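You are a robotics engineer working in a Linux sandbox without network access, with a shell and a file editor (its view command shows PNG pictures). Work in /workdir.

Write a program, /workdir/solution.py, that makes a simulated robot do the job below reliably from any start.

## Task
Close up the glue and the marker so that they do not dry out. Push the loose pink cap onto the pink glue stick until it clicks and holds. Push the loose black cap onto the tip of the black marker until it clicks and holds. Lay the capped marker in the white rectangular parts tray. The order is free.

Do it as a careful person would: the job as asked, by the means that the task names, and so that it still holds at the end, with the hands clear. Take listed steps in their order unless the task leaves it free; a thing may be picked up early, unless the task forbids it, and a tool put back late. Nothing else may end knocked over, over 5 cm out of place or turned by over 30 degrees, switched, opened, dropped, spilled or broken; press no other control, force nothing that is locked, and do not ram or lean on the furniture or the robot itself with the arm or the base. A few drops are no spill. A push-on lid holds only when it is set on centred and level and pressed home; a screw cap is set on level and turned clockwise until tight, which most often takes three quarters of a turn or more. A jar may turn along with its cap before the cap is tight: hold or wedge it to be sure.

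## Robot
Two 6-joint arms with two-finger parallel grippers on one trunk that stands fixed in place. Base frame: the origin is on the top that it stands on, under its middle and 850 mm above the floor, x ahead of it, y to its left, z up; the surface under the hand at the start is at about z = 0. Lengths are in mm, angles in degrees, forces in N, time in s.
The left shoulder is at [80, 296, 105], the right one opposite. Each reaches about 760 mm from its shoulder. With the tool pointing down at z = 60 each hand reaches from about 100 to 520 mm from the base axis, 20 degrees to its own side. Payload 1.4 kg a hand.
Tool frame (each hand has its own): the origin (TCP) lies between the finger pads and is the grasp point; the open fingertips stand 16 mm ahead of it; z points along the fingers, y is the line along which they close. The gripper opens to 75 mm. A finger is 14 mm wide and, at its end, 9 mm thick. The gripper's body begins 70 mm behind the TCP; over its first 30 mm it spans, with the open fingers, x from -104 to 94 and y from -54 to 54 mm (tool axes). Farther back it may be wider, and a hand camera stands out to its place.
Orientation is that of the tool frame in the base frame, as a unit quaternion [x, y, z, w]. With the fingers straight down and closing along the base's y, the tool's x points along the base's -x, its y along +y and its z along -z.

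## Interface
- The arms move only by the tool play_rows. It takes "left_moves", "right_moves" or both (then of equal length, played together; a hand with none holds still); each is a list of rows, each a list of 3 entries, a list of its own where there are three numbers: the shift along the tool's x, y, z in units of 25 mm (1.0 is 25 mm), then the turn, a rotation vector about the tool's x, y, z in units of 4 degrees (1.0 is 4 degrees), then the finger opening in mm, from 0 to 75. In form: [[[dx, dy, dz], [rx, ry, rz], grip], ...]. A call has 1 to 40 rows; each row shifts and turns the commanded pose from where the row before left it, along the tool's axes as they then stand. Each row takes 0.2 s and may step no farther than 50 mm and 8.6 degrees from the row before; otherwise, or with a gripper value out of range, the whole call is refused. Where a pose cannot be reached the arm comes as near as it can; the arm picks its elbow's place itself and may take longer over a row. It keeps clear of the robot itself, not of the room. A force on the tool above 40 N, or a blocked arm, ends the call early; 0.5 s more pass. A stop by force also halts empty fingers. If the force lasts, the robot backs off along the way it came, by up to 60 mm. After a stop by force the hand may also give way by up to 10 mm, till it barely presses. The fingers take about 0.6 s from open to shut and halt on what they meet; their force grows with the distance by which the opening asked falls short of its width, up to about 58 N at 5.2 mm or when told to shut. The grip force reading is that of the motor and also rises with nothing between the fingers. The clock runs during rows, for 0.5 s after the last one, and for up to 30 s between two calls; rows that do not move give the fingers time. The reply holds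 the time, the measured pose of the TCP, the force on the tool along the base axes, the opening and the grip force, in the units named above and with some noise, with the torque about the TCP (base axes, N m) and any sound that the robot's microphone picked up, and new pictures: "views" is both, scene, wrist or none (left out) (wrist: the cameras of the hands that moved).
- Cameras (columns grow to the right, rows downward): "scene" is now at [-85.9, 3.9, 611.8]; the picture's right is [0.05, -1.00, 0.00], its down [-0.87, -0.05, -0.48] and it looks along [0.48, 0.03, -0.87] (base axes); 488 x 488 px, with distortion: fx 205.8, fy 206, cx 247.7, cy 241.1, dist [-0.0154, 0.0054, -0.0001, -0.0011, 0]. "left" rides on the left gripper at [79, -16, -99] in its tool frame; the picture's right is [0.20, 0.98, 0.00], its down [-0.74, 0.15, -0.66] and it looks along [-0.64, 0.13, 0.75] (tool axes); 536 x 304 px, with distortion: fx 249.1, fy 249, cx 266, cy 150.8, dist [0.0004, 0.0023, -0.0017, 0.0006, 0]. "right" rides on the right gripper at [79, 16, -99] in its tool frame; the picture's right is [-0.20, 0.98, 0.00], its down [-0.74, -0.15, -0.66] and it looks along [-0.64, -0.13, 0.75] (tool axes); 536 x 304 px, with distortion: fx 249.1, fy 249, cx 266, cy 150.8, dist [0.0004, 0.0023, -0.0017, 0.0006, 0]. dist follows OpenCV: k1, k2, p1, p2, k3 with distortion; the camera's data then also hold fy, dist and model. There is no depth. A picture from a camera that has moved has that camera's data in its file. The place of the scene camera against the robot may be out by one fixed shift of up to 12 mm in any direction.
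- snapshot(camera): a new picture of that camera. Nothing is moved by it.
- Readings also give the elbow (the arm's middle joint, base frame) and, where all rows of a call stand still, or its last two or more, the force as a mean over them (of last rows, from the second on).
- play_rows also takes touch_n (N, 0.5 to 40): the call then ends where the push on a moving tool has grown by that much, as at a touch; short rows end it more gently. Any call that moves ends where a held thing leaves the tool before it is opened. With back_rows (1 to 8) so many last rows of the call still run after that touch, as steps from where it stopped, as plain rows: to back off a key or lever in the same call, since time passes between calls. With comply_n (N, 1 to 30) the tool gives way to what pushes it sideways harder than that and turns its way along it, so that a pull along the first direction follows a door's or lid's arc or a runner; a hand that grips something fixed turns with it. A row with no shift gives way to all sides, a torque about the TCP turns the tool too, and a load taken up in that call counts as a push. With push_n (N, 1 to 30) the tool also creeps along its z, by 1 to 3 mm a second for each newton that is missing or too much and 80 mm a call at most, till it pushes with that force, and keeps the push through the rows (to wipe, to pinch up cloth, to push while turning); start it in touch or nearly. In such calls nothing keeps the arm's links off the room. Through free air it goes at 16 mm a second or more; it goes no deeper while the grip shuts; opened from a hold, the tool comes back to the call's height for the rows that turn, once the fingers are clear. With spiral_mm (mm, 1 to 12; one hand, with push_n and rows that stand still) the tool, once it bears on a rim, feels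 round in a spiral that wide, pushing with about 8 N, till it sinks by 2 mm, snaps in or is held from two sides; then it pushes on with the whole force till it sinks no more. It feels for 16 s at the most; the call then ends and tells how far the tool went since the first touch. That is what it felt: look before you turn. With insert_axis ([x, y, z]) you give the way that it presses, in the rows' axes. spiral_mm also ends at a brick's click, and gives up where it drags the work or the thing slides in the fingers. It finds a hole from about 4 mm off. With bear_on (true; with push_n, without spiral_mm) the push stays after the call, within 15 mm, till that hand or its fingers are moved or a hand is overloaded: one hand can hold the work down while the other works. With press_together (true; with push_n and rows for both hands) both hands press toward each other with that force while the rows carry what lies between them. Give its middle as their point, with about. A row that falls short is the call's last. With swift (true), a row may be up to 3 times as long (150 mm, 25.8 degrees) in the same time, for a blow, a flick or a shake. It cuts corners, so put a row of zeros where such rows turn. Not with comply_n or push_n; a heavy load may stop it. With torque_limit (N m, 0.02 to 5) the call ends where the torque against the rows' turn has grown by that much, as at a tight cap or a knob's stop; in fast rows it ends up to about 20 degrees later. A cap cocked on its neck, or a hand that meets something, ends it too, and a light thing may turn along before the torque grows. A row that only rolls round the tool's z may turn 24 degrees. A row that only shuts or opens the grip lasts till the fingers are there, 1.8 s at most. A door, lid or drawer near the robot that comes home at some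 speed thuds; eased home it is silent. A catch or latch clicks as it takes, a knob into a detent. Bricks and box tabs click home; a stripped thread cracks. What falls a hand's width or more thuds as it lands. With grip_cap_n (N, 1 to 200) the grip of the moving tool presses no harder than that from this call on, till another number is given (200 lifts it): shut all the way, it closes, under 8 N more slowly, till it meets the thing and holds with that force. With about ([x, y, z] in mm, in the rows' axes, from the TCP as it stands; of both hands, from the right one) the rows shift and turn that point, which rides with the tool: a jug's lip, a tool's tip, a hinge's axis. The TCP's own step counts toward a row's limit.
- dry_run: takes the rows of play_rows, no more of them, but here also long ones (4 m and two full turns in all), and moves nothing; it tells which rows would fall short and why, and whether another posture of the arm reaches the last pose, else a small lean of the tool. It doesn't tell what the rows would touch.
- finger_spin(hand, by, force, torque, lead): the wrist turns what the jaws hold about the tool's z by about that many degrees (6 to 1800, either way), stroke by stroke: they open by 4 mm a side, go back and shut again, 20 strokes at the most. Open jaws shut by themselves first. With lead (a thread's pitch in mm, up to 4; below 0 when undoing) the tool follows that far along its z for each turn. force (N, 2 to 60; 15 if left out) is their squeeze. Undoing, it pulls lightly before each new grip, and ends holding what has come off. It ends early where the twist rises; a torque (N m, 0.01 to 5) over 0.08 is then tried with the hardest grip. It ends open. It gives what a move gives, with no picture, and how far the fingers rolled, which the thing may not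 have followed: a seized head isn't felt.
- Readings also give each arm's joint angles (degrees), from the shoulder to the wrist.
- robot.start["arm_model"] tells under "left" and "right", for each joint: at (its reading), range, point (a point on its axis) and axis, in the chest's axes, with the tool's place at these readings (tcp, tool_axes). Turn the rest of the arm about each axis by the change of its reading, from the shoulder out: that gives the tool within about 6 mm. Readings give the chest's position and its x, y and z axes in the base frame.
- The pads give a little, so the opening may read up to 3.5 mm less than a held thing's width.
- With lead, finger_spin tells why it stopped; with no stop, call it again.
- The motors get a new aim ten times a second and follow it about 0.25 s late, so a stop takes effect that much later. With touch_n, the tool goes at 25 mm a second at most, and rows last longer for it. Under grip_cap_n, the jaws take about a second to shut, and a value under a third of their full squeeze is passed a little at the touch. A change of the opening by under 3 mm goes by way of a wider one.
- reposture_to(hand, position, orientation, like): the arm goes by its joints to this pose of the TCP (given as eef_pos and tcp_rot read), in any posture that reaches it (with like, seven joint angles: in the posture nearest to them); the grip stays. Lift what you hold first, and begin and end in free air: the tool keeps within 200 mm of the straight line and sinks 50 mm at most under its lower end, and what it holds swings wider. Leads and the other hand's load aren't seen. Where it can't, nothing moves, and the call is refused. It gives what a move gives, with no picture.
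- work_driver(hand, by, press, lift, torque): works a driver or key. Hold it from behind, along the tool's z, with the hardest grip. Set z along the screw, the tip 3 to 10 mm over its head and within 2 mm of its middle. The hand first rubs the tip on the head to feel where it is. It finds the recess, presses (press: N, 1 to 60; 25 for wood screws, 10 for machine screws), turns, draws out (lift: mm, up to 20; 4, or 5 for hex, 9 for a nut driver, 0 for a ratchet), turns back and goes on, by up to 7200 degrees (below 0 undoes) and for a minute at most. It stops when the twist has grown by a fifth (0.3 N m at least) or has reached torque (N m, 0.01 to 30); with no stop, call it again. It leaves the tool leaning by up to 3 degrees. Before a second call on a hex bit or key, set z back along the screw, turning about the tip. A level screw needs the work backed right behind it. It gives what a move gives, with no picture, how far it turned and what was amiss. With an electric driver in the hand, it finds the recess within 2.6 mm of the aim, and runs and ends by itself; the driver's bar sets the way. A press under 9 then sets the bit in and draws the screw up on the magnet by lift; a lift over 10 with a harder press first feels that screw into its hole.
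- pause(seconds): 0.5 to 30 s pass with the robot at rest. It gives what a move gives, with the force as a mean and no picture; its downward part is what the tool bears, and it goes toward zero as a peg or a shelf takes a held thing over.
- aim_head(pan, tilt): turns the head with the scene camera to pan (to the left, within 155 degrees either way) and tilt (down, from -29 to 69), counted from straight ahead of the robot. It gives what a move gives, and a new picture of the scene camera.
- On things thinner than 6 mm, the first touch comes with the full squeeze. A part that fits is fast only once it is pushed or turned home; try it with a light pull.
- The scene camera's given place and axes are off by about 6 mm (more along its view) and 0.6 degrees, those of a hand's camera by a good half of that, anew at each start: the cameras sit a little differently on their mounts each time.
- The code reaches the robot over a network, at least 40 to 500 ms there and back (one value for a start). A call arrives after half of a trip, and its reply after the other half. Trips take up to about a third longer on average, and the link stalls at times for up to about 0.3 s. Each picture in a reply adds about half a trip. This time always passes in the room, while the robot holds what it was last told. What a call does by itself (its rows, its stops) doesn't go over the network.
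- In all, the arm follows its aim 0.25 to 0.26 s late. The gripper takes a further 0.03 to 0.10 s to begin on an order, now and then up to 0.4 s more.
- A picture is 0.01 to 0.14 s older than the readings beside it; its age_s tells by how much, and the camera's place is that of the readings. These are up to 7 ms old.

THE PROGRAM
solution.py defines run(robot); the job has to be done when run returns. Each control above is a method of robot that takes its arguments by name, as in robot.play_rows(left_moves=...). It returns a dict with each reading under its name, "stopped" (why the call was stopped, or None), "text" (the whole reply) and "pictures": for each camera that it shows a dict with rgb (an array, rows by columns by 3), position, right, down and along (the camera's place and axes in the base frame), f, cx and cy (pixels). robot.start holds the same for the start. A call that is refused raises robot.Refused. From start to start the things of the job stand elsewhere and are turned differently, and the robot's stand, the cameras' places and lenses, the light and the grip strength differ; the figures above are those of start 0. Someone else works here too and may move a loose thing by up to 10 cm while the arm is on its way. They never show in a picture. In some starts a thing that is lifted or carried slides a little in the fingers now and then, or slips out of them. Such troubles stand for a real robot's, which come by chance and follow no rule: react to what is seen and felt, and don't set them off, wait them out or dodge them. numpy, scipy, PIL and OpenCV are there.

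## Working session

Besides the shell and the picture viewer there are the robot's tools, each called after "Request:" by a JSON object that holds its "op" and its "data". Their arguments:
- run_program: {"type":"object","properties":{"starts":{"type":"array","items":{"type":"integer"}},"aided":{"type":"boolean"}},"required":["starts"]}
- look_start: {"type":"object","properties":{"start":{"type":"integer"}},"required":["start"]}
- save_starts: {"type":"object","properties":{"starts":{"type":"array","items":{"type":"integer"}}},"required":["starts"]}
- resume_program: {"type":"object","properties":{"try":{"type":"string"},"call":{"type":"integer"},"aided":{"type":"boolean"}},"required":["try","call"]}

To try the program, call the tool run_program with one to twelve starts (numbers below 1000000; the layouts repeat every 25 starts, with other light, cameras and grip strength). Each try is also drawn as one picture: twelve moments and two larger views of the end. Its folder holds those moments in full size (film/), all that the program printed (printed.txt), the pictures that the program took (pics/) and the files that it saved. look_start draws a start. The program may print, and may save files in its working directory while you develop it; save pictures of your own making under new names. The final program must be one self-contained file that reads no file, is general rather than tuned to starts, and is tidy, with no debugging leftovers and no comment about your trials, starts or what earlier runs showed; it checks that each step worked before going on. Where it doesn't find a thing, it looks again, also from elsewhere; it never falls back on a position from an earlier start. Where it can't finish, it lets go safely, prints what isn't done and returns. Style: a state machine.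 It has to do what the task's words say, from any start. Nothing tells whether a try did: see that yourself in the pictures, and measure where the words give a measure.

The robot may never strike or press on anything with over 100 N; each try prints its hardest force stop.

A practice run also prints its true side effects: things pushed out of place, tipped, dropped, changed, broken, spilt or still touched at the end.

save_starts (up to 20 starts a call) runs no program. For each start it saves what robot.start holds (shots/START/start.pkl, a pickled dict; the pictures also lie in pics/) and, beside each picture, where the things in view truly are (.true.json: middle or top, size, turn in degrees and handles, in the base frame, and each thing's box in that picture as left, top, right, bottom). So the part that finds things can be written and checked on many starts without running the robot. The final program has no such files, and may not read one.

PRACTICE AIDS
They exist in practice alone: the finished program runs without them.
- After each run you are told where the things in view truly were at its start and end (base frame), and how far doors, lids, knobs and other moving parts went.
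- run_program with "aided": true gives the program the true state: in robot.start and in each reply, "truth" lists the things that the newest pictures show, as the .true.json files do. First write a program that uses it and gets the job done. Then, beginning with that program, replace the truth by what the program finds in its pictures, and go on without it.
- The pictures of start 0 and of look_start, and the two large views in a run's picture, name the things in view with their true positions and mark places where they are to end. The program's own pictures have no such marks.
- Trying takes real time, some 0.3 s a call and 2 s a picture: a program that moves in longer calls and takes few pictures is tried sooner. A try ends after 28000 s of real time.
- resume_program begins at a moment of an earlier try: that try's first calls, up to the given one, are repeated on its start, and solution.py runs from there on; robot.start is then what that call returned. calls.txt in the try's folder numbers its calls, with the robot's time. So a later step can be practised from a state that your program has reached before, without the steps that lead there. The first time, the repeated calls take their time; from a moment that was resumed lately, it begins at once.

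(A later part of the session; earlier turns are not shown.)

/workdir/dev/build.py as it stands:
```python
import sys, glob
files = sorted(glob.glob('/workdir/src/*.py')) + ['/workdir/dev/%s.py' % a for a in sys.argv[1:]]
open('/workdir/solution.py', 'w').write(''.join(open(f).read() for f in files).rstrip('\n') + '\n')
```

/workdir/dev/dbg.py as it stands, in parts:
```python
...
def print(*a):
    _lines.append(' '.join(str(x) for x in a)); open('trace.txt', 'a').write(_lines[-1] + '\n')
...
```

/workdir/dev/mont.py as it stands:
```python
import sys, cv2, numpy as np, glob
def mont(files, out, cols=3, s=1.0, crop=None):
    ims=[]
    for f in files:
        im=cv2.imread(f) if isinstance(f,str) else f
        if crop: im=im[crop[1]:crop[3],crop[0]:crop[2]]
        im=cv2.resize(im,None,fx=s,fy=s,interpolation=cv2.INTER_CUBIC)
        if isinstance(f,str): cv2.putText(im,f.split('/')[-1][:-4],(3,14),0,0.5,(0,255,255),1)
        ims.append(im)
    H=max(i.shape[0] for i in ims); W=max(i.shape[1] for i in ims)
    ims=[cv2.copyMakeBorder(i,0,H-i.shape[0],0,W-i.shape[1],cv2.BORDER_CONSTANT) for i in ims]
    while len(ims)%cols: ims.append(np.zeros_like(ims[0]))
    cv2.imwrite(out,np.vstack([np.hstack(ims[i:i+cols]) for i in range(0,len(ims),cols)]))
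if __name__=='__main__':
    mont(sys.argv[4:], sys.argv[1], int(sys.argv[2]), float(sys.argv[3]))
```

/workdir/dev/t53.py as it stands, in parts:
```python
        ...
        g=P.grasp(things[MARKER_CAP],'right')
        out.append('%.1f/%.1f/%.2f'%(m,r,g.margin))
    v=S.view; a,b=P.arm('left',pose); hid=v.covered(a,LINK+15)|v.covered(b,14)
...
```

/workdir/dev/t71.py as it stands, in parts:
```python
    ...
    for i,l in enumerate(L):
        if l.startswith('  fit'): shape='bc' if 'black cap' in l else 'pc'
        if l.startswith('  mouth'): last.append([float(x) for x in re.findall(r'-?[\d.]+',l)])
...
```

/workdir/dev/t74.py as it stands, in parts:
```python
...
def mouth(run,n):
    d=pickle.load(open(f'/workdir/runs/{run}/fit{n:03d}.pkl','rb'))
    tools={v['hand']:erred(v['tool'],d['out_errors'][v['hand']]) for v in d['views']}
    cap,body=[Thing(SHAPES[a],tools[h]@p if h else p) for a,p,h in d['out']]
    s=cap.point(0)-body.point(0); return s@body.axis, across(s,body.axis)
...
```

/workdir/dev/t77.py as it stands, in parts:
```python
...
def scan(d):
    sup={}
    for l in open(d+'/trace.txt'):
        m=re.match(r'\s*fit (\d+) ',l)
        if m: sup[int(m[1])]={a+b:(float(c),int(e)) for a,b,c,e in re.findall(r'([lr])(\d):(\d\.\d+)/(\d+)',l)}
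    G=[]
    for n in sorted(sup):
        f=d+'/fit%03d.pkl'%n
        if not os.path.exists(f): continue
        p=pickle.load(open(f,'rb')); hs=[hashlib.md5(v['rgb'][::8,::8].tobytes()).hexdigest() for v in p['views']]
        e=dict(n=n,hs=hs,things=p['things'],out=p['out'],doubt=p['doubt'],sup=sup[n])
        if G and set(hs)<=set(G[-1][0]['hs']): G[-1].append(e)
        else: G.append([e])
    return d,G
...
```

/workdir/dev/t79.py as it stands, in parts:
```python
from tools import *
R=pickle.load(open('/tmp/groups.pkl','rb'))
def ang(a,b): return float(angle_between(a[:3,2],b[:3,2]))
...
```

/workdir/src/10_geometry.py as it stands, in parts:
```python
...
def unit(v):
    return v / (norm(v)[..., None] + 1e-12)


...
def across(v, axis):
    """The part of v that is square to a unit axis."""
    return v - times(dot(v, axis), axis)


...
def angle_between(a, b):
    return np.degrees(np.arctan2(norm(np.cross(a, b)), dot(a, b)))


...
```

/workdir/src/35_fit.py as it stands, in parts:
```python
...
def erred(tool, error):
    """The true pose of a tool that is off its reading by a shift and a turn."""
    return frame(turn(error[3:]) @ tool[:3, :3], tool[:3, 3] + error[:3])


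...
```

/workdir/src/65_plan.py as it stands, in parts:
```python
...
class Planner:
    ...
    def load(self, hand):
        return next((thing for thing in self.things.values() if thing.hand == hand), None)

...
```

View /tmp/a.png

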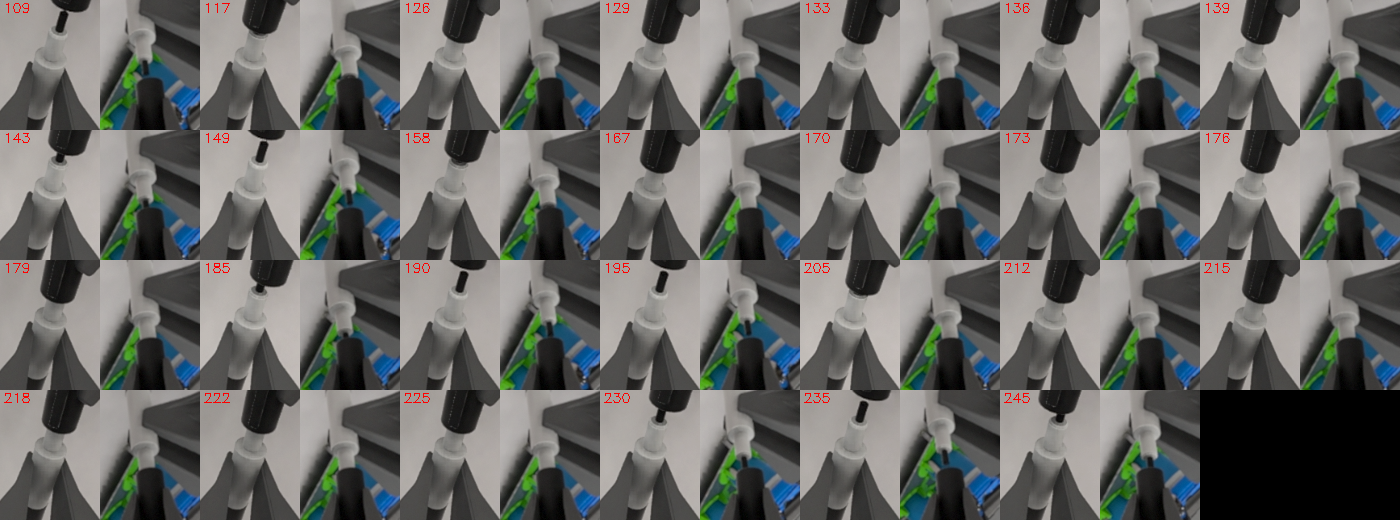

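```bash
cd /workdir/dev; cat > t81.py <<'EOF'
from tools import *
R=pickle.load(open('/tmp/groups.pkl','rb'))
def merit(e): return sum(c*s+25*(s>.52 and c>=12) for s,c in e['sup'].values())
rows=[]
for d,G in R:
    seq=[]
    for g in G:
        if len(g[0]['hs'])<2 or g[0]['things'][0][0]!='black cap': continue
        b=max([e for e in g if len(e['hs'])==2],key=merit)
        p=pickle.load(open(d+'/fit%03d.pkl'%b['n'],'rb'))
        T={v['hand']:erred(v['tool'],p['out_errors'][v['hand']]) for v in p['views']}
        E={v['hand']:(T[v['hand']]@v['mount'])[:3,3] for v in p['views']}
        (_,cp,ch),(_,bp,bh)=p['out']; cp=T[ch]@cp; bp=T[bh]@bp
        s=cp[:3,3]-bp[:3,3]; ax=bp[:3,2]; h=s@ax; off=across(s,ax)
        u=unit(across(E[bh]-cp[:3,3],ax)); v=np.cross(ax,u); w=unit(across(E[ch]-cp[:3,3],ax))
        sg=np.sign(w@v)
        seq.append((h,off@u,sg*(off@v),angle_between(u,w),angle_between(cp[:3,2],ax)))
    jam=[x for x in seq if 107.3<x[0]<109.2]; ok=[x for x in seq if 95<x[0]<106]
    if seq: print(d[14:].replace('start',''),'ang %d'%np.median([x[3] for x in seq]),'jam',' '.join('%.1f/%.1f'%x[1:3] for x in jam[:7]),'| in',' '.join('%.1f/%.1f'%x[1:3] for x in ok[:3]))
    rows+=[(0,)+x for x in jam]+[(1,)+x for x in ok[:1]]
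A=np.array(rows)
for k in (0,1): B=A[A[:,0]==k]; print(k,len(B),B[:,2:4].mean(0),B[:,2:4].std(0))
EOF
python t81.py | grep -v "jam  |" | cut -c1-150
```

```text
030_54 ang 47 jam 0.0/-1.0 -1.1/-1.4 -1.7/-0.9 -0.7/-0.3 | in 0.2/0.2 0.4/0.4
030_56 ang 50 jam -1.7/-1.9 -0.5/-2.2 1.4/-0.2 1.1/0.0 | in -0.4/0.3 0.2/0.3
030_58 ang 140 jam -0.5/-7.2 0.0/-0.9 0.6/0.4 1.5/0.8 1.3/0.5 1.2/0.3 0.9/-0.2 | in 0.2/0.5 -0.1/-0.1 -0.5/0.5
030_60 ang 41 jam -0.9/-0.5 -0.2/-0.5 0.2/-0.6 0.3/-0.5 0.2/-0.4 -0.0/-0.4 -0.1/-0.4 | in 0.3/-0.1 0.2/0.1
031_75 ang 115 jam 0.8/0.7 0.6/-0.2 0.4/-0.1 0.3/-0.3 0.2/-0.5 -0.5/0.6 | in -0.0/-0.1 0.2/0.3
031_76 ang 45 jam -1.5/-1.1 -0.3/-0.8 0.6/-0.4 -0.5/-0.5 | in 0.3/0.1 -0.2/0.1
031_79 ang 44 jam 0.8/0.7 0.3/0.2 | in -0.4/-0.3 -0.4/-0.2
031_81 ang 100 jam 0.2/0.5 0.3/0.3 0.3/0.1 | in -0.1/-0.7 -0.1/-0.2
031_82 ang 114 jam 0.2/-0.6 0.2/-0.6 0.1/-0.6 0.0/-0.5 -0.1/-0.3 0.8/-0.6 0.7/-0.6 | in -0.3/0.6
031_83 ang 51 jam -1.4/-1.5 -1.3/-1.5 -0.5/-1.1 0.0/-0.9 | in 0.4/0.2 0.1/0.3
031_84 ang 112 jam -0.1/-0.7 -0.4/-0.4 -0.8/1.0 | in -0.2/0.3 -0.8/0.1
031_87 ang 52 jam 0.8/-0.8 -0.4/-1.0 -0.4/-0.9 -0.6/-0.8 -1.1/0.5 -0.9/0.3 | in 0.2/0.1 0.3/0.1
032_84 ang 51 jam 0.3/-1.3 -0.8/-1.3 -1.1/-0.5 1.2/0.6 1.1/0.6 0.6/-0.5 0.3/-0.5 | in 0.1/0.0 -0.3/-0.1
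036_89 ang 51 jam -0.7/-0.5 -0.7/-0.5 -0.5/-0.5 -0.4/-0.6 -0.3/-0.7 -0.6/0.1 -0.5/-0.1 | in 0.2/0.2 -0.2/0.1
036_93 ang 112 jam 0.4/2.3 0.2/2.1 0.2/1.3 -0.2/1.2 | in -1.3/0.7 -0.4/0.2
036_94 ang 126 jam 0.9/-1.2 0.7/-0.7 0.6/-0.7 0.7/-0.6 0.7/-0.5 | in -0.3/0.5
036_96 ang 111 jam 1.1/-0.6 0.8/-0.5 0.6/-0.4 | in 0.1/0.4 0.1/0.2
036_99 ang 44 jam 0.0/-0.4 | in -0.2/-0.1 -0.0/0.1
038_100 ang 46 jam -0.9/-2.0 0.4/-0.5 | in -0.1/0.2 0.1/0.2
038_101 ang 39 jam 1.3/1.2 1.1/1.0 0.3/0.8 | in -0.1/-0.0
038_103 ang 57 jam -0.5/-1.4 -0.1/-1.6 -0.0/-1.2 -0.1/-0.9 -0.0/-0.5 -0.7/0.3 -0.5/0.1 | in 0.2/-0.3 -0.0/0.0
038_104 ang 112 jam 2.4/-0.4 2.3/-0.3 -0.3/-0.4 -0.4/0.2 | in -0.5/0.4 -0.1/-0.0
038_105 ang 44 jam -0.6/-0.8 -0.7/-0.9 0.3/-1.1 0.6/-1.0 0.8/-0.8 -0.4/0.3 -0.2/0.0 | in 0.2/0.1 0.0/-0.3
038_106 ang 53 jam 0.9/-2.0 -0.9/-1.3 -0.9/-0.6 -0.4/-0.1 | in -0.2/0.4
038_107 ang 52 jam 1.2/-1.7 -1.4/-0.7 | in -0.0/0.3
038_92 ang 41 jam -2.1/-1.3 | in 0.3/0.0 -0.0/0.2
038_94 ang 110 jam 0.1/0.3 | in 0.5/0.4 0.4/0.2 0.3/0.2
038_95 ang 46 jam -1.1/-1.6 -0.2/-0.6 0.1/-0.3 | in 0.0/0.3 -0.3/-0.0
039_109 ang 41 jam 1.3/-1.6 0.2/-0.9 0.3/-0.8 | in 0.3/0.2 0.0/0.3
039_110 ang 52 jam -0.3/-1.2 -0.7/-1.1 0.5/-0.0 0.6/0.0 0.3/0.0 0.3/0.8 0.0/0.6 | in -0.0/-0.0 0.1/-0.1
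039_111 ang 103 jam -1.8/-0.1 -1.8/-0.1 -0.9/-0.0 | in -0.2/-0.5 0.4/0.1
039_113 ang 53 jam -0.4/-0.7 -0.5/-0.7 -0.6/-0.7 | in -0.3/0.3 0.2/0.0
039_116 ang 47 jam 0.0/-1.1 -0.3/-1.0 | in 0.2/0.2 0.3/0.2
039_117 ang 52 jam -2.4/-0.6 0.1/-0.1 | in 0.3/-0.0 0.1/-0.1 0.3/-0.1
043_137 ang 55 jam 0.5/-1.2 0.0/-1.1 -0.5/-0.8 | in -0.2/0.2
043_138 ang 113 jam 0.3/0.8 | in -0.1/0.2 -0.0/0.0
0 176 [ 0.03 -0.41] [0.8 0.9]
1 58 [0.02 0.1 ] [0.33 0.28]
```

```bash
cd /workdir; python dev/build.py; python dev/lint.py | tail -2; diff bak/solution_044.py solution.py; cp solution.py bak/solution_047.py; rm -rf bak/src_047; cp -r src bak/src_047
```

```text
unused def give_up 2154
long []
677c677,680
<     """A Fit or, where that is poor, the best of several from other starts."""
---
>     """A Fit or, where that is poor, the best of several from other first guesses.
> 
>     A load is sought at other slants only if no camera bears it out well where it was.
>     """
681c684,685
<         if thing.hand == view.hand and (view.hand, i) in fit.poor:
---
>         borne_out = max(fit.support[other.hand, i] for other in views) > 0.85
>         if thing.hand == view.hand and (view.hand, i) in fit.poor and not borne_out:
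```

Request:
{"op": "run_program", "data": {"starts": [1036,1037,1038,1039,1040,1041,1042,1043,1044,1045,1046,1047], "aided": false}}

```text
start 1036: the program ran to its end; ended at 306 s after 171 calls; force stops 0; side effects: none; picture: runs/047_start1036/film.png
truly, at the start (base frame, mm): glue stick middle [157.0, -8.0, 44.0], turned 27.0 degrees; marker middle [290.0, 79.0, 8.0], turned 0.0 degrees; piece tray top [557.0, 88.0, 6.0], turned 28.0 degrees; coffee spoon middle [445.0, 293.0, 93.0], turned -111.0 degrees; lid stopper middle [438.0, 348.0, 132.0], turned to 0.0 degrees (shut 0.0, open 80.0); cup lid middle [457.0, 340.0, 120.0], turned -100.0 degrees; cup middle [452.0, 332.0, 76.0], turned -100.0 degrees; stepped puzzle piece middle [411.0, -212.0, 3.0], turned -174.0 degrees; cup lid middle [451.0, 444.0, 120.0], turned 141.0 degrees; lid stopper middle [555.0, 329.0, 132.0], turned to 0.0 degrees (shut 0.0, open 80.0); cup middle [446.0, 452.0, 76.0], turned 141.0 degrees; lid stopper middle [460.0, 463.0, 132.0], turned to 0.0 degrees (shut 0.0, open 80.0); cup lid middle [570.0, 343.0, 120.0], turned -54.0 degrees; suction tool middle [525.0, -408.0, 60.0], turned -152.0 degrees; coffee spoon middle [416.0, 477.0, 93.0], turned 128.0 degrees; cup pallet middle [510.0, 394.0, 26.0], turned -90.0 degrees
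truly, at the end (base frame, mm): glue stick middle [157.0, -8.0, 44.0], turned 27.0 degrees; marker middle [559.0, 98.0, 15.0], turned 153.0 degrees; piece tray top [557.0, 88.0, 6.0], turned 28.0 degrees; cup pallet middle [250.0, -405.0, 25.0], turned -90.0 degrees; lid stopper middle [438.0, 348.0, 132.0], turned to 0.0 degrees (shut 0.0, open 80.0); coffee spoon middle [445.0, 293.0, 93.0], turned -111.0 degrees; cup lid middle [457.0, 340.0, 120.0], turned -100.0 degrees; cup middle [452.0, 332.0, 76.0], turned -100.0 degrees; cup lid middle [451.0, 444.0, 120.0], turned 141.0 degrees; stepped puzzle piece middle [411.0, -212.0, 3.0], turned -174.0 degrees; lid stopper middle [460.0, 463.0, 132.0], turned to 0.0 degrees (shut 0.0, open 80.0); cup middle [446.0, 452.0, 76.0], turned 141.0 degrees; puzzle tile middle [435.0, -159.0, 3.0], turned -84.0 degrees; L-shaped puzzle piece middle [399.0, -114.0, 3.0], turned -172.0 degrees; suction tool middle [525.0, -408.0, 60.0], turned -152.0 degrees; glue cap middle [157.0, -8.0, 85.0], turned -28.0 degrees
truly, parts that move: lid stopper turns from 0 (shut) to 80 (open) degrees: 0 at the start, 0 to 0 on the way, 0 at the end; lid stopper turns from 0 (shut) to 80 (open) degrees: 0 at the start, 0 to 0 on the way, 0 at the end; lid stopper turns from 0 (shut) to 80 (open) degrees: 0 at the start, 0 to 0 on the way, 0 at the end; lid stopper turns from 0 (shut) to 80 (open) degrees: 0 at the start, 0 to 0 on the way, 0 at the end

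start 1037: the program ran to its end; ended at 312 s after 204 calls; force stops 0; side effects: none; picture: runs/047_start1037/film.png
truly, at the start (base frame, mm): glue stick middle [315.0, -115.0, 44.0], turned 44.0 degrees; marker middle [290.0, 129.0, 8.0], turned 0.0 degrees; piece tray top [506.0, 93.0, 4.0], turned 123.0 degrees; coffee spoon middle [445.0, 343.0, 93.0], turned -111.0 degrees; marker cap middle [320.0, 191.0, 18.0], turned -90.0 degrees; suction tool middle [525.0, -358.0, 60.0], turned -152.0 degrees; cup lid middle [457.0, 390.0, 120.0], turned -100.0 degrees; lid stopper middle [438.0, 398.0, 132.0], turned to 0.0 degrees (shut 0.0, open 80.0); stepped puzzle piece middle [411.0, -162.0, 3.0], turned -174.0 degrees; cup middle [452.0, 382.0, 76.0], turned -100.0 degrees; cup pallet middle [250.0, -355.0, 25.0], turned -90.0 degrees; puzzle tray middle [506.0, 93.0, 6.0], turned 123.0 degrees; lid stopper middle [555.0, 379.0, 132.0], turned to 0.0 degrees (shut 0.0, open 80.0); puzzle tile middle [435.0, -109.0, 3.0], turned -84.0 degrees; glue cap middle [270.0, -140.0, 19.0], turned -90.0 degrees; coffee spoon middle [596.0, 352.0, 93.0], turned -67.0 degrees
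truly, at the end (base frame, mm): glue stick middle [317.0, -113.0, 44.0], turned 44.0 degrees; marker middle [506.0, 83.0, 12.0], turned 5.0 degrees; piece tray top [506.0, 93.0, 4.0], turned 123.0 degrees; cup pallet middle [250.0, -355.0, 25.0], turned -90.0 degrees; lid stopper middle [438.0, 398.0, 132.0], turned to 0.0 degrees (shut 0.0, open 80.0); coffee spoon middle [445.0, 343.0, 93.0], turned -111.0 degrees; cup lid middle [457.0, 390.0, 120.0], turned -100.0 degrees; glue cap middle [317.0, -113.0, 85.0], turned -65.0 degrees; cup middle [452.0, 382.0, 76.0], turned -100.0 degrees; cup lid middle [451.0, 494.0, 120.0], turned 141.0 degrees; lid stopper middle [460.0, 513.0, 132.0], turned to 0.0 degrees (shut 0.0, open 80.0); stepped puzzle piece middle [411.0, -162.0, 3.0], turned -174.0 degrees; suction tool middle [525.0, -358.0, 60.0], turned -152.0 degrees; lid stopper middle [555.0, 379.0, 132.0], turned to 0.0 degrees (shut 0.0, open 80.0); cup pallet middle [510.0, 444.0, 26.0], turned -90.0 degrees; puzzle tile middle [435.0, -109.0, 3.0], turned -84.0 degrees
truly, parts that move: lid stopper turns from 0 (shut) to 80 (open) degrees: 0 at the start, 0 to 0 on the way, 0 at the end; lid stopper turns from 0 (shut) to 80 (open) degrees: 0 at the start, 0 to 0 on the way, 0 at the end; lid stopper turns from 0 (shut) to 80 (open) degrees: 0 at the start, 0 to 0 on the way, 0 at the end; lid stopper turns from 0 (shut) to 80 (open) degrees: 0 at the start, 0 to 0 on the way, 0 at the end

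start 1038: the program ran to its end; ended at 292 s after 175 calls; force stops 0; side effects: none; picture: runs/047_start1038/film.png
truly, at the start (base frame, mm): glue stick middle [283.0, -2.0, 44.0], turned -64.0 degrees; marker middle [290.0, 129.0, 8.0], turned 0.0 degrees; piece tray top [567.0, 112.0, 6.0], turned -13.0 degrees; coffee spoon middle [445.0, 343.0, 93.0], turned -111.0 degrees; marker cap middle [320.0, 191.0, 18.0], turned -90.0 degrees; suction tool middle [525.0, -358.0, 60.0], turned -152.0 degrees; cup lid middle [457.0, 390.0, 120.0], turned -100.0 degrees; lid stopper middle [438.0, 398.0, 132.0], turned to 0.0 degrees (shut 0.0, open 80.0); stepped puzzle piece middle [411.0, -162.0, 3.0], turned -174.0 degrees; cup middle [452.0, 382.0, 76.0], turned -100.0 degrees; cup pallet middle [250.0, -355.0, 25.0], turned -90.0 degrees; lid stopper middle [555.0, 379.0, 132.0], turned to 0.0 degrees (shut 0.0, open 80.0); glue cap middle [270.0, -140.0, 19.0], turned -90.0 degrees; puzzle tile middle [435.0, -109.0, 3.0], turned -84.0 degrees; puzzle tray middle [567.0, 112.0, 8.0], turned -13.0 degrees; cup lid middle [570.0, 393.0, 120.0], turned -54.0 degrees
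truly, at the end (base frame, mm): glue stick middle [283.0, -1.0, 44.0], turned -64.0 degrees; marker middle [569.0, 108.0, 14.0], turned 46.0 degrees; piece tray top [568.0, 113.0, 6.0], turned -13.0 degrees; cup pallet middle [250.0, -355.0, 25.0], turned -90.0 degrees; lid stopper middle [438.0, 398.0, 132.0], turned to 0.0 degrees (shut 0.0, open 80.0); coffee spoon middle [445.0, 343.0, 93.0], turned -111.0 degrees; cup lid middle [457.0, 390.0, 120.0], turned -100.0 degrees; cup middle [452.0, 382.0, 76.0], turned -100.0 degrees; cup lid middle [451.0, 494.0, 120.0], turned 141.0 degrees; lid stopper middle [460.0, 513.0, 132.0], turned to 0.0 degrees (shut 0.0, open 80.0); stepped puzzle piece middle [411.0, -162.0, 3.0], turned -174.0 degrees; suction tool middle [525.0, -358.0, 60.0], turned -152.0 degrees; lid stopper middle [555.0, 379.0, 132.0], turned to 0.0 degrees (shut 0.0, open 80.0); glue cap middle [283.0, -1.0, 85.0], turned -25.0 degrees; cup pallet middle [510.0, 444.0, 26.0], turned -90.0 degrees; cup lid middle [570.0, 393.0, 120.0], turned -54.0 degrees
truly, parts that move: lid stopper turns from 0 (shut) to 80 (open) degrees: 0 at the start, 0 to 0 on the way, 0 at the end; lid stopper turns from 0 (shut) to 80 (open) degrees: 0 at the start, 0 to 0 on the way, 0 at the end; lid stopper turns from 0 (shut) to 80 (open) degrees: 0 at the start, 0 to 0 on the way, 0 at the end; lid stopper turns from 0 (shut) to 80 (open) degrees: 0 at the start, 0 to 0 on the way, 0 at the end

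start 1039: the program ran to its end; ended at 402 s after 196 calls; force stops 0; side effects: none; picture: runs/047_start1039/film.png
truly, at the start (base frame, mm): glue stick middle [217.0, -98.0, 44.0], turned 171.0 degrees; marker middle [290.0, 79.0, 8.0], turned 0.0 degrees; piece tray top [570.0, 72.0, 6.0], turned -49.0 degrees; coffee spoon middle [445.0, 293.0, 93.0], turned -111.0 degrees; lid stopper middle [438.0, 348.0, 132.0], turned to 0.0 degrees (shut 0.0, open 80.0); cup lid middle [457.0, 340.0, 120.0], turned -100.0 degrees; cup middle [452.0, 332.0, 76.0], turned -100.0 degrees; stepped puzzle piece middle [411.0, -212.0, 3.0], turned -174.0 degrees; lid stopper middle [555.0, 329.0, 132.0], turned to 0.0 degrees (shut 0.0, open 80.0); cup lid middle [451.0, 444.0, 120.0], turned 141.0 degrees; cup middle [446.0, 452.0, 76.0], turned 141.0 degrees; cup lid middle [570.0, 343.0, 120.0], turned -54.0 degrees; lid stopper middle [460.0, 463.0, 132.0], turned to 0.0 degrees (shut 0.0, open 80.0); suction tool middle [525.0, -408.0, 60.0], turned -152.0 degrees; coffee spoon middle [416.0, 477.0, 93.0], turned 128.0 degrees; cup pallet middle [510.0, 394.0, 26.0], turned -90.0 degrees
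truly, at the end (base frame, mm): glue stick middle [218.0, -97.0, 44.0], turned 171.0 degrees; marker middle [564.0, 60.0, 14.0], turned 13.0 degrees; piece tray top [569.0, 72.0, 6.0], turned -49.0 degrees; cup pallet middle [250.0, -405.0, 25.0], turned -90.0 degrees; lid stopper middle [438.0, 348.0, 132.0], turned to 0.0 degrees (shut 0.0, open 80.0); coffee spoon middle [445.0, 293.0, 93.0], turned -111.0 degrees; cup lid middle [457.0, 340.0, 120.0], turned -100.0 degrees; glue cap middle [218.0, -97.0, 85.0], turned -47.0 degrees; cup middle [452.0, 332.0, 76.0], turned -100.0 degrees; cup lid middle [451.0, 444.0, 120.0], turned 141.0 degrees; lid stopper middle [460.0, 463.0, 132.0], turned to 0.0 degrees (shut 0.0, open 80.0); cup middle [446.0, 452.0, 76.0], turned 141.0 degrees; stepped puzzle piece middle [411.0, -212.0, 3.0], turned -174.0 degrees; puzzle tile middle [435.0, -159.0, 3.0], turned -84.0 degrees; suction tool middle [525.0, -408.0, 60.0], turned -152.0 degrees; L-shaped puzzle piece middle [399.0, -114.0, 3.0], turned -172.0 degrees
truly, parts that move: lid stopper turns from 0 (shut) to 80 (open) degrees: 0 at the start, 0 to 0 on the way, 0 at the end; lid stopper turns from 0 (shut) to 80 (open) degrees: 0 at the start, 0 to 0 on the way, 0 at the end; lid stopper turns from 0 (shut) to 80 (open) degrees: 0 at the start, 0 to 0 on the way, 0 at the end; lid stopper turns from 0 (shut) to 80 (open) degrees: 0 at the start, 0 to 0 on the way, 0 at the end

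start 1040: the program ran to its end; ended at 349 s after 209 calls; force stops 0; side effects: none; picture: runs/047_start1040/film.png
truly, at the start (base frame, mm): glue stick middle [348.0, -103.0, 44.0], turned -15.0 degrees; marker middle [290.0, 129.0, 8.0], turned 0.0 degrees; piece tray top [517.0, 140.0, 4.0], turned 30.0 degrees; coffee spoon middle [445.0, 343.0, 93.0], turned -111.0 degrees; marker cap middle [320.0, 191.0, 18.0], turned -90.0 degrees; suction tool middle [525.0, -358.0, 60.0], turned -152.0 degrees; cup lid middle [457.0, 390.0, 120.0], turned -100.0 degrees; lid stopper middle [438.0, 398.0, 132.0], turned to 0.0 degrees (shut 0.0, open 80.0); stepped puzzle piece middle [411.0, -162.0, 3.0], turned -174.0 degrees; cup middle [452.0, 382.0, 76.0], turned -100.0 degrees; cup pallet middle [250.0, -355.0, 25.0], turned -90.0 degrees; puzzle tray middle [517.0, 140.0, 6.0], turned 30.0 degrees; lid stopper middle [555.0, 379.0, 132.0], turned to 0.0 degrees (shut 0.0, open 80.0); puzzle tile middle [435.0, -109.0, 3.0], turned -84.0 degrees; glue cap middle [270.0, -140.0, 19.0], turned -90.0 degrees; coffee spoon middle [596.0, 352.0, 93.0], turned -67.0 degrees
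truly, at the end (base frame, mm): glue stick middle [343.0, -107.0, 44.0], turned -15.0 degrees; marker middle [519.0, 147.0, 14.0], turned -39.0 degrees; piece tray top [518.0, 140.0, 4.0], turned 31.0 degrees; cup pallet middle [250.0, -355.0, 25.0], turned -90.0 degrees; lid stopper middle [438.0, 398.0, 132.0], turned to 0.0 degrees (shut 0.0, open 80.0); coffee spoon middle [445.0, 343.0, 93.0], turned -111.0 degrees; cup lid middle [457.0, 390.0, 120.0], turned -100.0 degrees; cup middle [452.0, 382.0, 76.0], turned -100.0 degrees; glue cap middle [343.0, -107.0, 85.0], turned -45.0 degrees; cup lid middle [451.0, 494.0, 120.0], turned 141.0 degrees; lid stopper middle [460.0, 513.0, 132.0], turned to 0.0 degrees (shut 0.0, open 80.0); stepped puzzle piece middle [411.0, -162.0, 3.0], turned -174.0 degrees; suction tool middle [525.0, -358.0, 60.0], turned -152.0 degrees; lid stopper middle [555.0, 379.0, 132.0], turned to 0.0 degrees (shut 0.0, open 80.0); cup pallet middle [510.0, 444.0, 26.0], turned -90.0 degrees; cup lid middle [570.0, 393.0, 120.0], turned -54.0 degrees
truly, parts that move: lid stopper turns from 0 (shut) to 80 (open) degrees: 0 at the start, 0 to 0 on the way, 0 at the end; lid stopper turns from 0 (shut) to 80 (open) degrees: 0 at the start, 0 to 0 on the way, 0 at the end; lid stopper turns from 0 (shut) to 80 (open) degrees: 0 at the start, 0 to 0 on the way, 0 at the end; lid stopper turns from 0 (shut) to 80 (open) degrees: 0 at the start, 0 to 0 on the way, 0 at the end

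start 1041: the program ran to its end; ended at 415 s after 256 calls; force stops 0; side effects: none; picture: runs/047_start1041/film.png
truly, at the start (base frame, mm): glue stick middle [167.0, -6.0, 44.0], turned 172.0 degrees; marker middle [290.0, 179.0, 8.0], turned 0.0 degrees; piece tray top [501.0, 246.0, 4.0], turned 61.0 degrees; coffee spoon middle [445.0, 393.0, 93.0], turned -111.0 degrees; suction tool middle [525.0, -308.0, 60.0], turned -152.0 degrees; marker cap middle [320.0, 241.0, 18.0], turned -90.0 degrees; cup lid middle [457.0, 440.0, 120.0], turned -100.0 degrees; lid stopper middle [438.0, 448.0, 132.0], turned to 0.0 degrees (shut 0.0, open 80.0); cup middle [452.0, 432.0, 76.0], turned -100.0 degrees; puzzle tray middle [501.0, 246.0, 6.0], turned 61.0 degrees; cup pallet middle [250.0, -305.0, 25.0], turned -90.0 degrees; lid stopper middle [555.0, 429.0, 132.0], turned to 0.0 degrees (shut 0.0, open 80.0); cup lid middle [570.0, 443.0, 120.0], turned -54.0 degrees; stepped puzzle piece middle [411.0, -112.0, 3.0], turned -174.0 degrees; cup pallet middle [510.0, 494.0, 26.0], turned -90.0 degrees; cup lid middle [451.0, 544.0, 120.0], turned 141.0 degrees
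truly, at the end (base frame, mm): glue stick middle [167.0, -5.0, 44.0], turned 172.0 degrees; marker middle [510.0, 242.0, 12.0], turned 120.0 degrees; piece tray top [501.0, 246.0, 4.0], turned 61.0 degrees; glue cap middle [167.0, -5.0, 85.0], turned -47.0 degrees; cup pallet middle [250.0, -305.0, 25.0], turned -90.0 degrees; stepped puzzle piece middle [411.0, -112.0, 3.0], turned -174.0 degrees; L-shaped puzzle piece middle [399.0, -14.0, 3.0], turned -172.0 degrees; marker cap middle [464.0, 217.0, 11.0], turned -60.0 degrees; puzzle tile middle [435.0, -59.0, 3.0], turned -84.0 degrees; coffee spoon middle [445.0, 393.0, 93.0], turned -111.0 degrees; puzzle tray middle [501.0, 246.0, 6.0], turned 61.0 degrees; suction tool middle [525.0, -308.0, 60.0], turned -152.0 degrees; lid stopper middle [438.0, 448.0, 132.0], turned to 0.0 degrees (shut 0.0, open 80.0); cup lid middle [457.0, 440.0, 120.0], turned -100.0 degrees; cup middle [452.0, 432.0, 76.0], turned -100.0 degrees; puzzle bar middle [588.0, -96.0, 3.0], turned -176.0 degrees
truly, parts that move: lid stopper turns from 0 (shut) to 80 (open) degrees: 0 at the start, 0 to 0 on the way, 0 at the end; lid stopper turns from 0 (shut) to 80 (open) degrees: 0 at the start, 0 to 0 on the way, 0 at the end; lid stopper turns from 0 (shut) to 80 (open) degrees: 0 at the start, 0 to 0 on the way, 0 at the end; lid stopper turns from 0 (shut) to 80 (open) degrees: 0 at the start, 0 to 0 on the way, 0 at the end

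start 1042: the program ran to its end; ended at 544 s after 318 calls; force stops 0; side effects: none; picture: runs/047_start1042/film.png
truly, at the start (base frame, mm): glue stick middle [345.0, 61.0, 44.0], turned -18.0 degrees; marker middle [290.0, 129.0, 8.0], turned 0.0 degrees; piece tray top [452.0, 220.0, 6.0], turned -33.0 degrees; coffee spoon middle [445.0, 343.0, 93.0], turned -111.0 degrees; marker cap middle [320.0, 191.0, 18.0], turned -90.0 degrees; suction tool middle [525.0, -358.0, 60.0], turned -152.0 degrees; puzzle tray middle [452.0, 220.0, 8.0], turned -33.0 degrees; stepped puzzle piece middle [411.0, -162.0, 3.0], turned -174.0 degrees; cup lid middle [457.0, 390.0, 120.0], turned -100.0 degrees; lid stopper middle [438.0, 398.0, 132.0], turned to 0.0 degrees (shut 0.0, open 80.0); cup pallet middle [250.0, -355.0, 25.0], turned -90.0 degrees; cup middle [452.0, 382.0, 76.0], turned -100.0 degrees; puzzle tile middle [435.0, -109.0, 3.0], turned -84.0 degrees; glue cap middle [270.0, -140.0, 19.0], turned -90.0 degrees; lid stopper middle [555.0, 379.0, 132.0], turned to 0.0 degrees (shut 0.0, open 80.0); coffee spoon middle [596.0, 352.0, 93.0], turned -67.0 degrees
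truly, at the end (base frame, mm): glue stick middle [345.0, 62.0, 44.0], turned -18.0 degrees; marker middle [461.0, 202.0, 14.0], turned 33.0 degrees; piece tray top [452.0, 220.0, 6.0], turned -33.0 degrees; cup pallet middle [250.0, -355.0, 25.0], turned -90.0 degrees; lid stopper middle [438.0, 398.0, 132.0], turned to 0.0 degrees (shut 0.0, open 80.0); coffee spoon middle [445.0, 343.0, 93.0], turned -111.0 degrees; cup lid middle [457.0, 390.0, 120.0], turned -100.0 degrees; cup middle [452.0, 382.0, 76.0], turned -100.0 degrees; cup lid middle [451.0, 494.0, 120.0], turned 141.0 degrees; marker cap middle [439.0, 249.0, 15.0], turned -154.0 degrees; stepped puzzle piece middle [411.0, -162.0, 3.0], turned -174.0 degrees; lid stopper middle [460.0, 513.0, 132.0], turned to 0.0 degrees (shut 0.0, open 80.0); glue cap middle [345.0, 62.0, 85.0], turned 6.0 degrees; puzzle tray middle [452.0, 220.0, 8.0], turned -33.0 degrees; suction tool middle [525.0, -358.0, 60.0], turned -152.0 degrees; lid stopper middle [555.0, 379.0, 132.0], turned to 0.0 degrees (shut 0.0, open 80.0)
truly, parts that move: lid stopper turns from 0 (shut) to 80 (open) degrees: 0 at the start, 0 to 0 on the way, 0 at the end; lid stopper turns from 0 (shut) to 80 (open) degrees: 0 at the start, 0 to 0 on the way, 0 at the end; lid stopper turns from 0 (shut) to 80 (open) degrees: 0 at the start, 0 to 0 on the way, 0 at the end; lid stopper turns from 0 (shut) to 80 (open) degrees: 0 at the start, 0 to 0 on the way, 0 at the end
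PICK: the marker is not where it was expected

start 1043: the program ran to its end; ended at 436 s after 232 calls; force stops 0; side effects: none; picture: runs/047_start1043/film.png
truly, at the start (base frame, mm): glue stick middle [202.0, -58.0, 44.0], turned -109.0 degrees; marker middle [290.0, 129.0, 8.0], turned 0.0 degrees; piece tray top [557.0, 170.0, 6.0], turned 81.0 degrees; coffee spoon middle [445.0, 343.0, 93.0], turned -111.0 degrees; marker cap middle [320.0, 191.0, 18.0], turned -90.0 degrees; suction tool middle [525.0, -358.0, 60.0], turned -152.0 degrees; cup lid middle [457.0, 390.0, 120.0], turned -100.0 degrees; stepped puzzle piece middle [411.0, -162.0, 3.0], turned -174.0 degrees; lid stopper middle [438.0, 398.0, 132.0], turned to 0.0 degrees (shut 0.0, open 80.0); cup pallet middle [250.0, -355.0, 25.0], turned -90.0 degrees; cup middle [452.0, 382.0, 76.0], turned -100.0 degrees; puzzle tray middle [557.0, 170.0, 8.0], turned 81.0 degrees; glue cap middle [270.0, -140.0, 19.0], turned -90.0 degrees; puzzle tile middle [435.0, -109.0, 3.0], turned -84.0 degrees; lid stopper middle [555.0, 379.0, 132.0], turned to 0.0 degrees (shut 0.0, open 80.0); coffee spoon middle [596.0, 352.0, 93.0], turned -67.0 degrees
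truly, at the end (base frame, mm): glue stick middle [202.0, -57.0, 44.0], turned -109.0 degrees; marker middle [557.0, 171.0, 14.0], turned 145.0 degrees; piece tray top [557.0, 170.0, 6.0], turned 81.0 degrees; cup pallet middle [250.0, -355.0, 25.0], turned -90.0 degrees; lid stopper middle [438.0, 398.0, 132.0], turned to 0.0 degrees (shut 0.0, open 80.0); coffee spoon middle [445.0, 343.0, 93.0], turned -111.0 degrees; cup lid middle [457.0, 390.0, 120.0], turned -100.0 degrees; cup middle [452.0, 382.0, 76.0], turned -100.0 degrees; cup lid middle [451.0, 494.0, 120.0], turned 141.0 degrees; glue cap middle [202.0, -57.0, 85.0], turned -60.0 degrees; lid stopper middle [460.0, 513.0, 132.0], turned to 0.0 degrees (shut 0.0, open 80.0); stepped puzzle piece middle [411.0, -162.0, 3.0], turned -174.0 degrees; suction tool middle [525.0, -358.0, 60.0], turned -152.0 degrees; lid stopper middle [555.0, 379.0, 132.0], turned to 0.0 degrees (shut 0.0, open 80.0); cup pallet middle [510.0, 444.0, 26.0], turned -90.0 degrees; cup lid middle [570.0, 393.0, 120.0], turned -54.0 degrees
truly, parts that move: lid stopper turns from 0 (shut) to 80 (open) degrees: 0 at the start, 0 to 0 on the way, 0 at the end; lid stopper turns from 0 (shut) to 80 (open) degrees: 0 at the start, 0 to 0 on the way, 0 at the end; lid stopper turns from 0 (shut) to 80 (open) degrees: 0 at the start, 0 to 0 on the way, 0 at the end; lid stopper turns from 0 (shut) to 80 (open) degrees: 0 at the start, 0 to 0 on the way, 0 at the end
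MEET: a move ended early (stopped in row 16 (left hand): the held thing left the tool; the commanded pose is now the measured one)
RECOVER: the marker is not in the left hand

start 1044: the program ran to its end; ended at 286 s after 168 calls; force stops 0; side effects: none; picture: runs/047_start1044/film.png
truly, at the start (base frame, mm): glue stick middle [309.0, -183.0, 44.0], turned 3.0 degrees; marker middle [290.0, 129.0, 8.0], turned 0.0 degrees; piece tray top [407.0, 51.0, 6.0], turned -138.0 degrees; coffee spoon middle [445.0, 343.0, 93.0], turned -111.0 degrees; marker cap middle [320.0, 191.0, 18.0], turned -90.0 degrees; suction tool middle [525.0, -358.0, 60.0], turned -152.0 degrees; cup lid middle [457.0, 390.0, 120.0], turned -100.0 degrees; stepped puzzle piece middle [411.0, -162.0, 3.0], turned -174.0 degrees; lid stopper middle [438.0, 398.0, 132.0], turned to 0.0 degrees (shut 0.0, open 80.0); cup pallet middle [250.0, -355.0, 25.0], turned -90.0 degrees; cup middle [452.0, 382.0, 76.0], turned -100.0 degrees; puzzle tray middle [407.0, 51.0, 8.0], turned -138.0 degrees; lid stopper middle [555.0, 379.0, 132.0], turned to 0.0 degrees (shut 0.0, open 80.0); puzzle tile middle [435.0, -109.0, 3.0], turned -84.0 degrees; glue cap middle [270.0, -140.0, 19.0], turned -90.0 degrees; cup lid middle [570.0, 393.0, 120.0], turned -54.0 degrees
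truly, at the end (base frame, mm): glue stick middle [309.0, -183.0, 44.0], turned 3.0 degrees; marker middle [415.0, 40.0, 14.0], turned 106.0 degrees; piece tray top [407.0, 51.0, 6.0], turned -138.0 degrees; cup pallet middle [250.0, -355.0, 25.0], turned -90.0 degrees; glue cap middle [309.0, -183.0, 85.0], turned 2.0 degrees; coffee spoon middle [445.0, 343.0, 93.0], turned -111.0 degrees; lid stopper middle [438.0, 398.0, 132.0], turned to 0.0 degrees (shut 0.0, open 80.0); cup lid middle [457.0, 390.0, 120.0], turned -100.0 degrees; cup middle [452.0, 382.0, 76.0], turned -100.0 degrees; cup lid middle [451.0, 494.0, 120.0], turned 141.0 degrees; lid stopper middle [460.0, 513.0, 132.0], turned to 0.0 degrees (shut 0.0, open 80.0); stepped puzzle piece middle [411.0, -162.0, 3.0], turned -174.0 degrees; suction tool middle [525.0, -358.0, 60.0], turned -152.0 degrees; lid stopper middle [555.0, 379.0, 132.0], turned to 0.0 degrees (shut 0.0, open 80.0); cup pallet middle [510.0, 444.0, 26.0], turned -90.0 degrees; cup lid middle [570.0, 393.0, 120.0], turned -54.0 degrees
truly, parts that move: lid stopper turns from 0 (shut) to 80 (open) degrees: 0 at the start, 0 to 0 on the way, 0 at the end; lid stopper turns from 0 (shut) to 80 (open) degrees: 0 at the start, 0 to 0 on the way, 0 at the end; lid stopper turns from 0 (shut) to 80 (open) degrees: 0 at the start, 0 to 0 on the way, 0 at the end; lid stopper turns from 0 (shut) to 80 (open) degrees: 0 at the start, 0 to 0 on the way, 0 at the end

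start 1045: the program ran to its end; ended at 466 s after 249 calls; force stops 0; side effects: none; picture: runs/047_start1045/film.png
truly, at the start (base frame, mm): glue stick middle [279.0, -244.0, 44.0], turned -14.0 degrees; marker middle [290.0, 79.0, 8.0], turned 0.0 degrees; piece tray top [539.0, 11.0, 4.0], turned 80.0 degrees; coffee spoon middle [445.0, 293.0, 93.0], turned -111.0 degrees; lid stopper middle [438.0, 348.0, 132.0], turned to 0.0 degrees (shut 0.0, open 80.0); cup lid middle [457.0, 340.0, 120.0], turned -100.0 degrees; cup middle [452.0, 332.0, 76.0], turned -100.0 degrees; stepped puzzle piece middle [411.0, -212.0, 3.0], turned -174.0 degrees; cup lid middle [451.0, 444.0, 120.0], turned 141.0 degrees; lid stopper middle [555.0, 329.0, 132.0], turned to 0.0 degrees (shut 0.0, open 80.0); cup middle [446.0, 452.0, 76.0], turned 141.0 degrees; lid stopper middle [460.0, 463.0, 132.0], turned to 0.0 degrees (shut 0.0, open 80.0); cup lid middle [570.0, 343.0, 120.0], turned -54.0 degrees; suction tool middle [525.0, -408.0, 60.0], turned -152.0 degrees; coffee spoon middle [416.0, 477.0, 93.0], turned 128.0 degrees; cup pallet middle [510.0, 394.0, 26.0], turned -90.0 degrees
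truly, at the end (base frame, mm): glue stick middle [281.0, -243.0, 44.0], turned -13.0 degrees; marker middle [533.0, 22.0, 12.0], turned 139.0 degrees; piece tray top [539.0, 11.0, 4.0], turned 80.0 degrees; glue cap middle [281.0, -243.0, 85.0], turned 26.0 degrees; cup pallet middle [250.0, -405.0, 25.0], turned -90.0 degrees; lid stopper middle [438.0, 348.0, 132.0], turned to 0.0 degrees (shut 0.0, open 80.0); coffee spoon middle [445.0, 293.0, 93.0], turned -111.0 degrees; cup lid middle [457.0, 340.0, 120.0], turned -100.0 degrees; cup middle [452.0, 332.0, 76.0], turned -100.0 degrees; cup lid middle [451.0, 444.0, 120.0], turned 141.0 degrees; lid stopper middle [460.0, 463.0, 132.0], turned to 0.0 degrees (shut 0.0, open 80.0); cup middle [446.0, 452.0, 76.0], turned 141.0 degrees; stepped puzzle piece middle [411.0, -212.0, 3.0], turned -174.0 degrees; puzzle tile middle [435.0, -159.0, 3.0], turned -84.0 degrees; L-shaped puzzle piece middle [399.0, -114.0, 3.0], turned -172.0 degrees; suction tool middle [525.0, -408.0, 60.0], turned -152.0 degrees
truly, parts that move: lid stopper turns from 0 (shut) to 80 (open) degrees: 0 at the start, 0 to 0 on the way, 0 at the end; lid stopper turns from 0 (shut) to 80 (open) degrees: 0 at the start, 0 to 0 on the way, 0 at the end; lid stopper turns from 0 (shut) to 80 (open) degrees: 0 at the start, 0 to 0 on the way, 0 at the end; lid stopper turns from 0 (shut) to 80 (open) degrees: 0 at the start, 0 to 0 on the way, 0 at the end
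LAY: a move ended early (stopped in row 38 (left hand): the held thing left the tool; the commanded pose is now the measured one)
RECOVER: the capped marker is not in the left hand

start 1046: the program ran to its end; ended at 362 s after 181 calls; force stops 0; side effects: none; picture: runs/047_start1046/film.png
truly, at the start (base frame, mm): glue stick middle [238.0, 4.0, 44.0], turned -104.0 degrees; marker middle [290.0, 129.0, 8.0], turned 0.0 degrees; piece tray top [488.0, 0.0, 4.0], turned 98.0 degrees; coffee spoon middle [445.0, 343.0, 93.0], turned -111.0 degrees; marker cap middle [320.0, 191.0, 18.0], turned -90.0 degrees; suction tool middle [525.0, -358.0, 60.0], turned -152.0 degrees; cup lid middle [457.0, 390.0, 120.0], turned -100.0 degrees; stepped puzzle piece middle [411.0, -162.0, 3.0], turned -174.0 degrees; lid stopper middle [438.0, 398.0, 132.0], turned to 0.0 degrees (shut 0.0, open 80.0); cup pallet middle [250.0, -355.0, 25.0], turned -90.0 degrees; cup middle [452.0, 382.0, 76.0], turned -100.0 degrees; puzzle tile middle [435.0, -109.0, 3.0], turned -84.0 degrees; lid stopper middle [555.0, 379.0, 132.0], turned to 0.0 degrees (shut 0.0, open 80.0); glue cap middle [270.0, -140.0, 19.0], turned -90.0 degrees; coffee spoon middle [596.0, 352.0, 93.0], turned -67.0 degrees; cup lid middle [570.0, 393.0, 120.0], turned -54.0 degrees
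truly, at the end (base frame, mm): glue stick middle [237.0, 3.0, 44.0], turned -104.0 degrees; marker middle [497.0, -15.0, 12.0], turned 155.0 degrees; piece tray top [487.0, 1.0, 4.0], turned 96.0 degrees; cup pallet middle [250.0, -355.0, 25.0], turned -90.0 degrees; lid stopper middle [438.0, 398.0, 132.0], turned to 0.0 degrees (shut 0.0, open 80.0); coffee spoon middle [445.0, 343.0, 93.0], turned -111.0 degrees; cup lid middle [457.0, 390.0, 120.0], turned -100.0 degrees; cup middle [452.0, 382.0, 76.0], turned -100.0 degrees; cup lid middle [451.0, 494.0, 120.0], turned 141.0 degrees; lid stopper middle [460.0, 513.0, 132.0], turned to 0.0 degrees (shut 0.0, open 80.0); stepped puzzle piece middle [411.0, -162.0, 3.0], turned -174.0 degrees; suction tool middle [525.0, -358.0, 60.0], turned -152.0 degrees; glue cap middle [237.0, 3.0, 85.0], turned -32.0 degrees; lid stopper middle [555.0, 379.0, 132.0], turned to 0.0 degrees (shut 0.0, open 80.0); cup pallet middle [510.0, 444.0, 26.0], turned -90.0 degrees; cup lid middle [570.0, 393.0, 120.0], turned -54.0 degrees
truly, parts that move: lid stopper turns from 0 (shut) to 80 (open) degrees: 0 at the start, 0 to 0 on the way, 0 at the end; lid stopper turns from 0 (shut) to 80 (open) degrees: 0 at the start, 0 to 0 on the way, 0 at the end; lid stopper turns from 0 (shut) to 80 (open) degrees: 0 at the start, 0 to 0 on the way, 0 at the end; lid stopper turns from 0 (shut) to 80 (open) degrees: 0 at the start, 0 to 0 on the way, 0 at the end

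start 1047: the program ran to its end; ended at 428 s after 182 calls; force stops 0; side effects: none; picture: runs/047_start1047/film.png
truly, at the start (base frame, mm): glue stick middle [188.0, -102.0, 44.0], turned -154.0 degrees; marker middle [290.0, 129.0, 8.0], turned 0.0 degrees; piece tray top [572.0, 156.0, 6.0], turned -17.0 degrees; coffee spoon middle [445.0, 343.0, 93.0], turned -111.0 degrees; marker cap middle [320.0, 191.0, 18.0], turned -90.0 degrees; suction tool middle [525.0, -358.0, 60.0], turned -152.0 degrees; stepped puzzle piece middle [411.0, -162.0, 3.0], turned -174.0 degrees; cup lid middle [457.0, 390.0, 120.0], turned -100.0 degrees; lid stopper middle [438.0, 398.0, 132.0], turned to 0.0 degrees (shut 0.0, open 80.0); cup pallet middle [250.0, -355.0, 25.0], turned -90.0 degrees; cup middle [452.0, 382.0, 76.0], turned -100.0 degrees; puzzle tile middle [435.0, -109.0, 3.0], turned -84.0 degrees; glue cap middle [270.0, -140.0, 19.0], turned -90.0 degrees; lid stopper middle [555.0, 379.0, 132.0], turned to 0.0 degrees (shut 0.0, open 80.0); puzzle tray middle [572.0, 156.0, 8.0], turned -17.0 degrees; cup lid middle [570.0, 393.0, 120.0], turned -54.0 degrees
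truly, at the end (base frame, mm): glue stick middle [187.0, -102.0, 44.0], turned -154.0 degrees; marker middle [580.0, 153.0, 14.0], turned -147.0 degrees; piece tray top [572.0, 156.0, 6.0], turned -18.0 degrees; cup pallet middle [250.0, -355.0, 25.0], turned -90.0 degrees; coffee spoon middle [445.0, 343.0, 93.0], turned -111.0 degrees; lid stopper middle [438.0, 398.0, 132.0], turned to 0.0 degrees (shut 0.0, open 80.0); cup lid middle [457.0, 390.0, 120.0], turned -100.0 degrees; glue cap middle [187.0, -102.0, 85.0], turned -104.0 degrees; cup middle [452.0, 382.0, 76.0], turned -100.0 degrees; cup lid middle [451.0, 494.0, 120.0], turned 141.0 degrees; lid stopper middle [460.0, 513.0, 132.0], turned to 0.0 degrees (shut 0.0, open 80.0); stepped puzzle piece middle [411.0, -162.0, 3.0], turned -174.0 degrees; suction tool middle [525.0, -358.0, 60.0], turned -152.0 degrees; lid stopper middle [555.0, 379.0, 132.0], turned to 0.0 degrees (shut 0.0, open 80.0); cup pallet middle [510.0, 444.0, 26.0], turned -90.0 degrees; cup lid middle [570.0, 393.0, 120.0], turned -54.0 degrees
truly, parts that move: lid stopper turns from 0 (shut) to 80 (open) degrees: 0 at the start, 0 to 0 on the way, 0 at the end; lid stopper turns from 0 (shut) to 80 (open) degrees: 0 at the start, 0 to 0 on the way, 0 at the end; lid stopper turns from 0 (shut) to 80 (open) degrees: 0 at the start, 0 to 0 on the way, 0 at the end; lid stopper turns from 0 (shut) to 80 (open) degrees: 0 at the start, 0 to 0 on the way, 0 at the end
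PICK: the marker is not where it was expected
LAY: a move ended early (out of reach)
```

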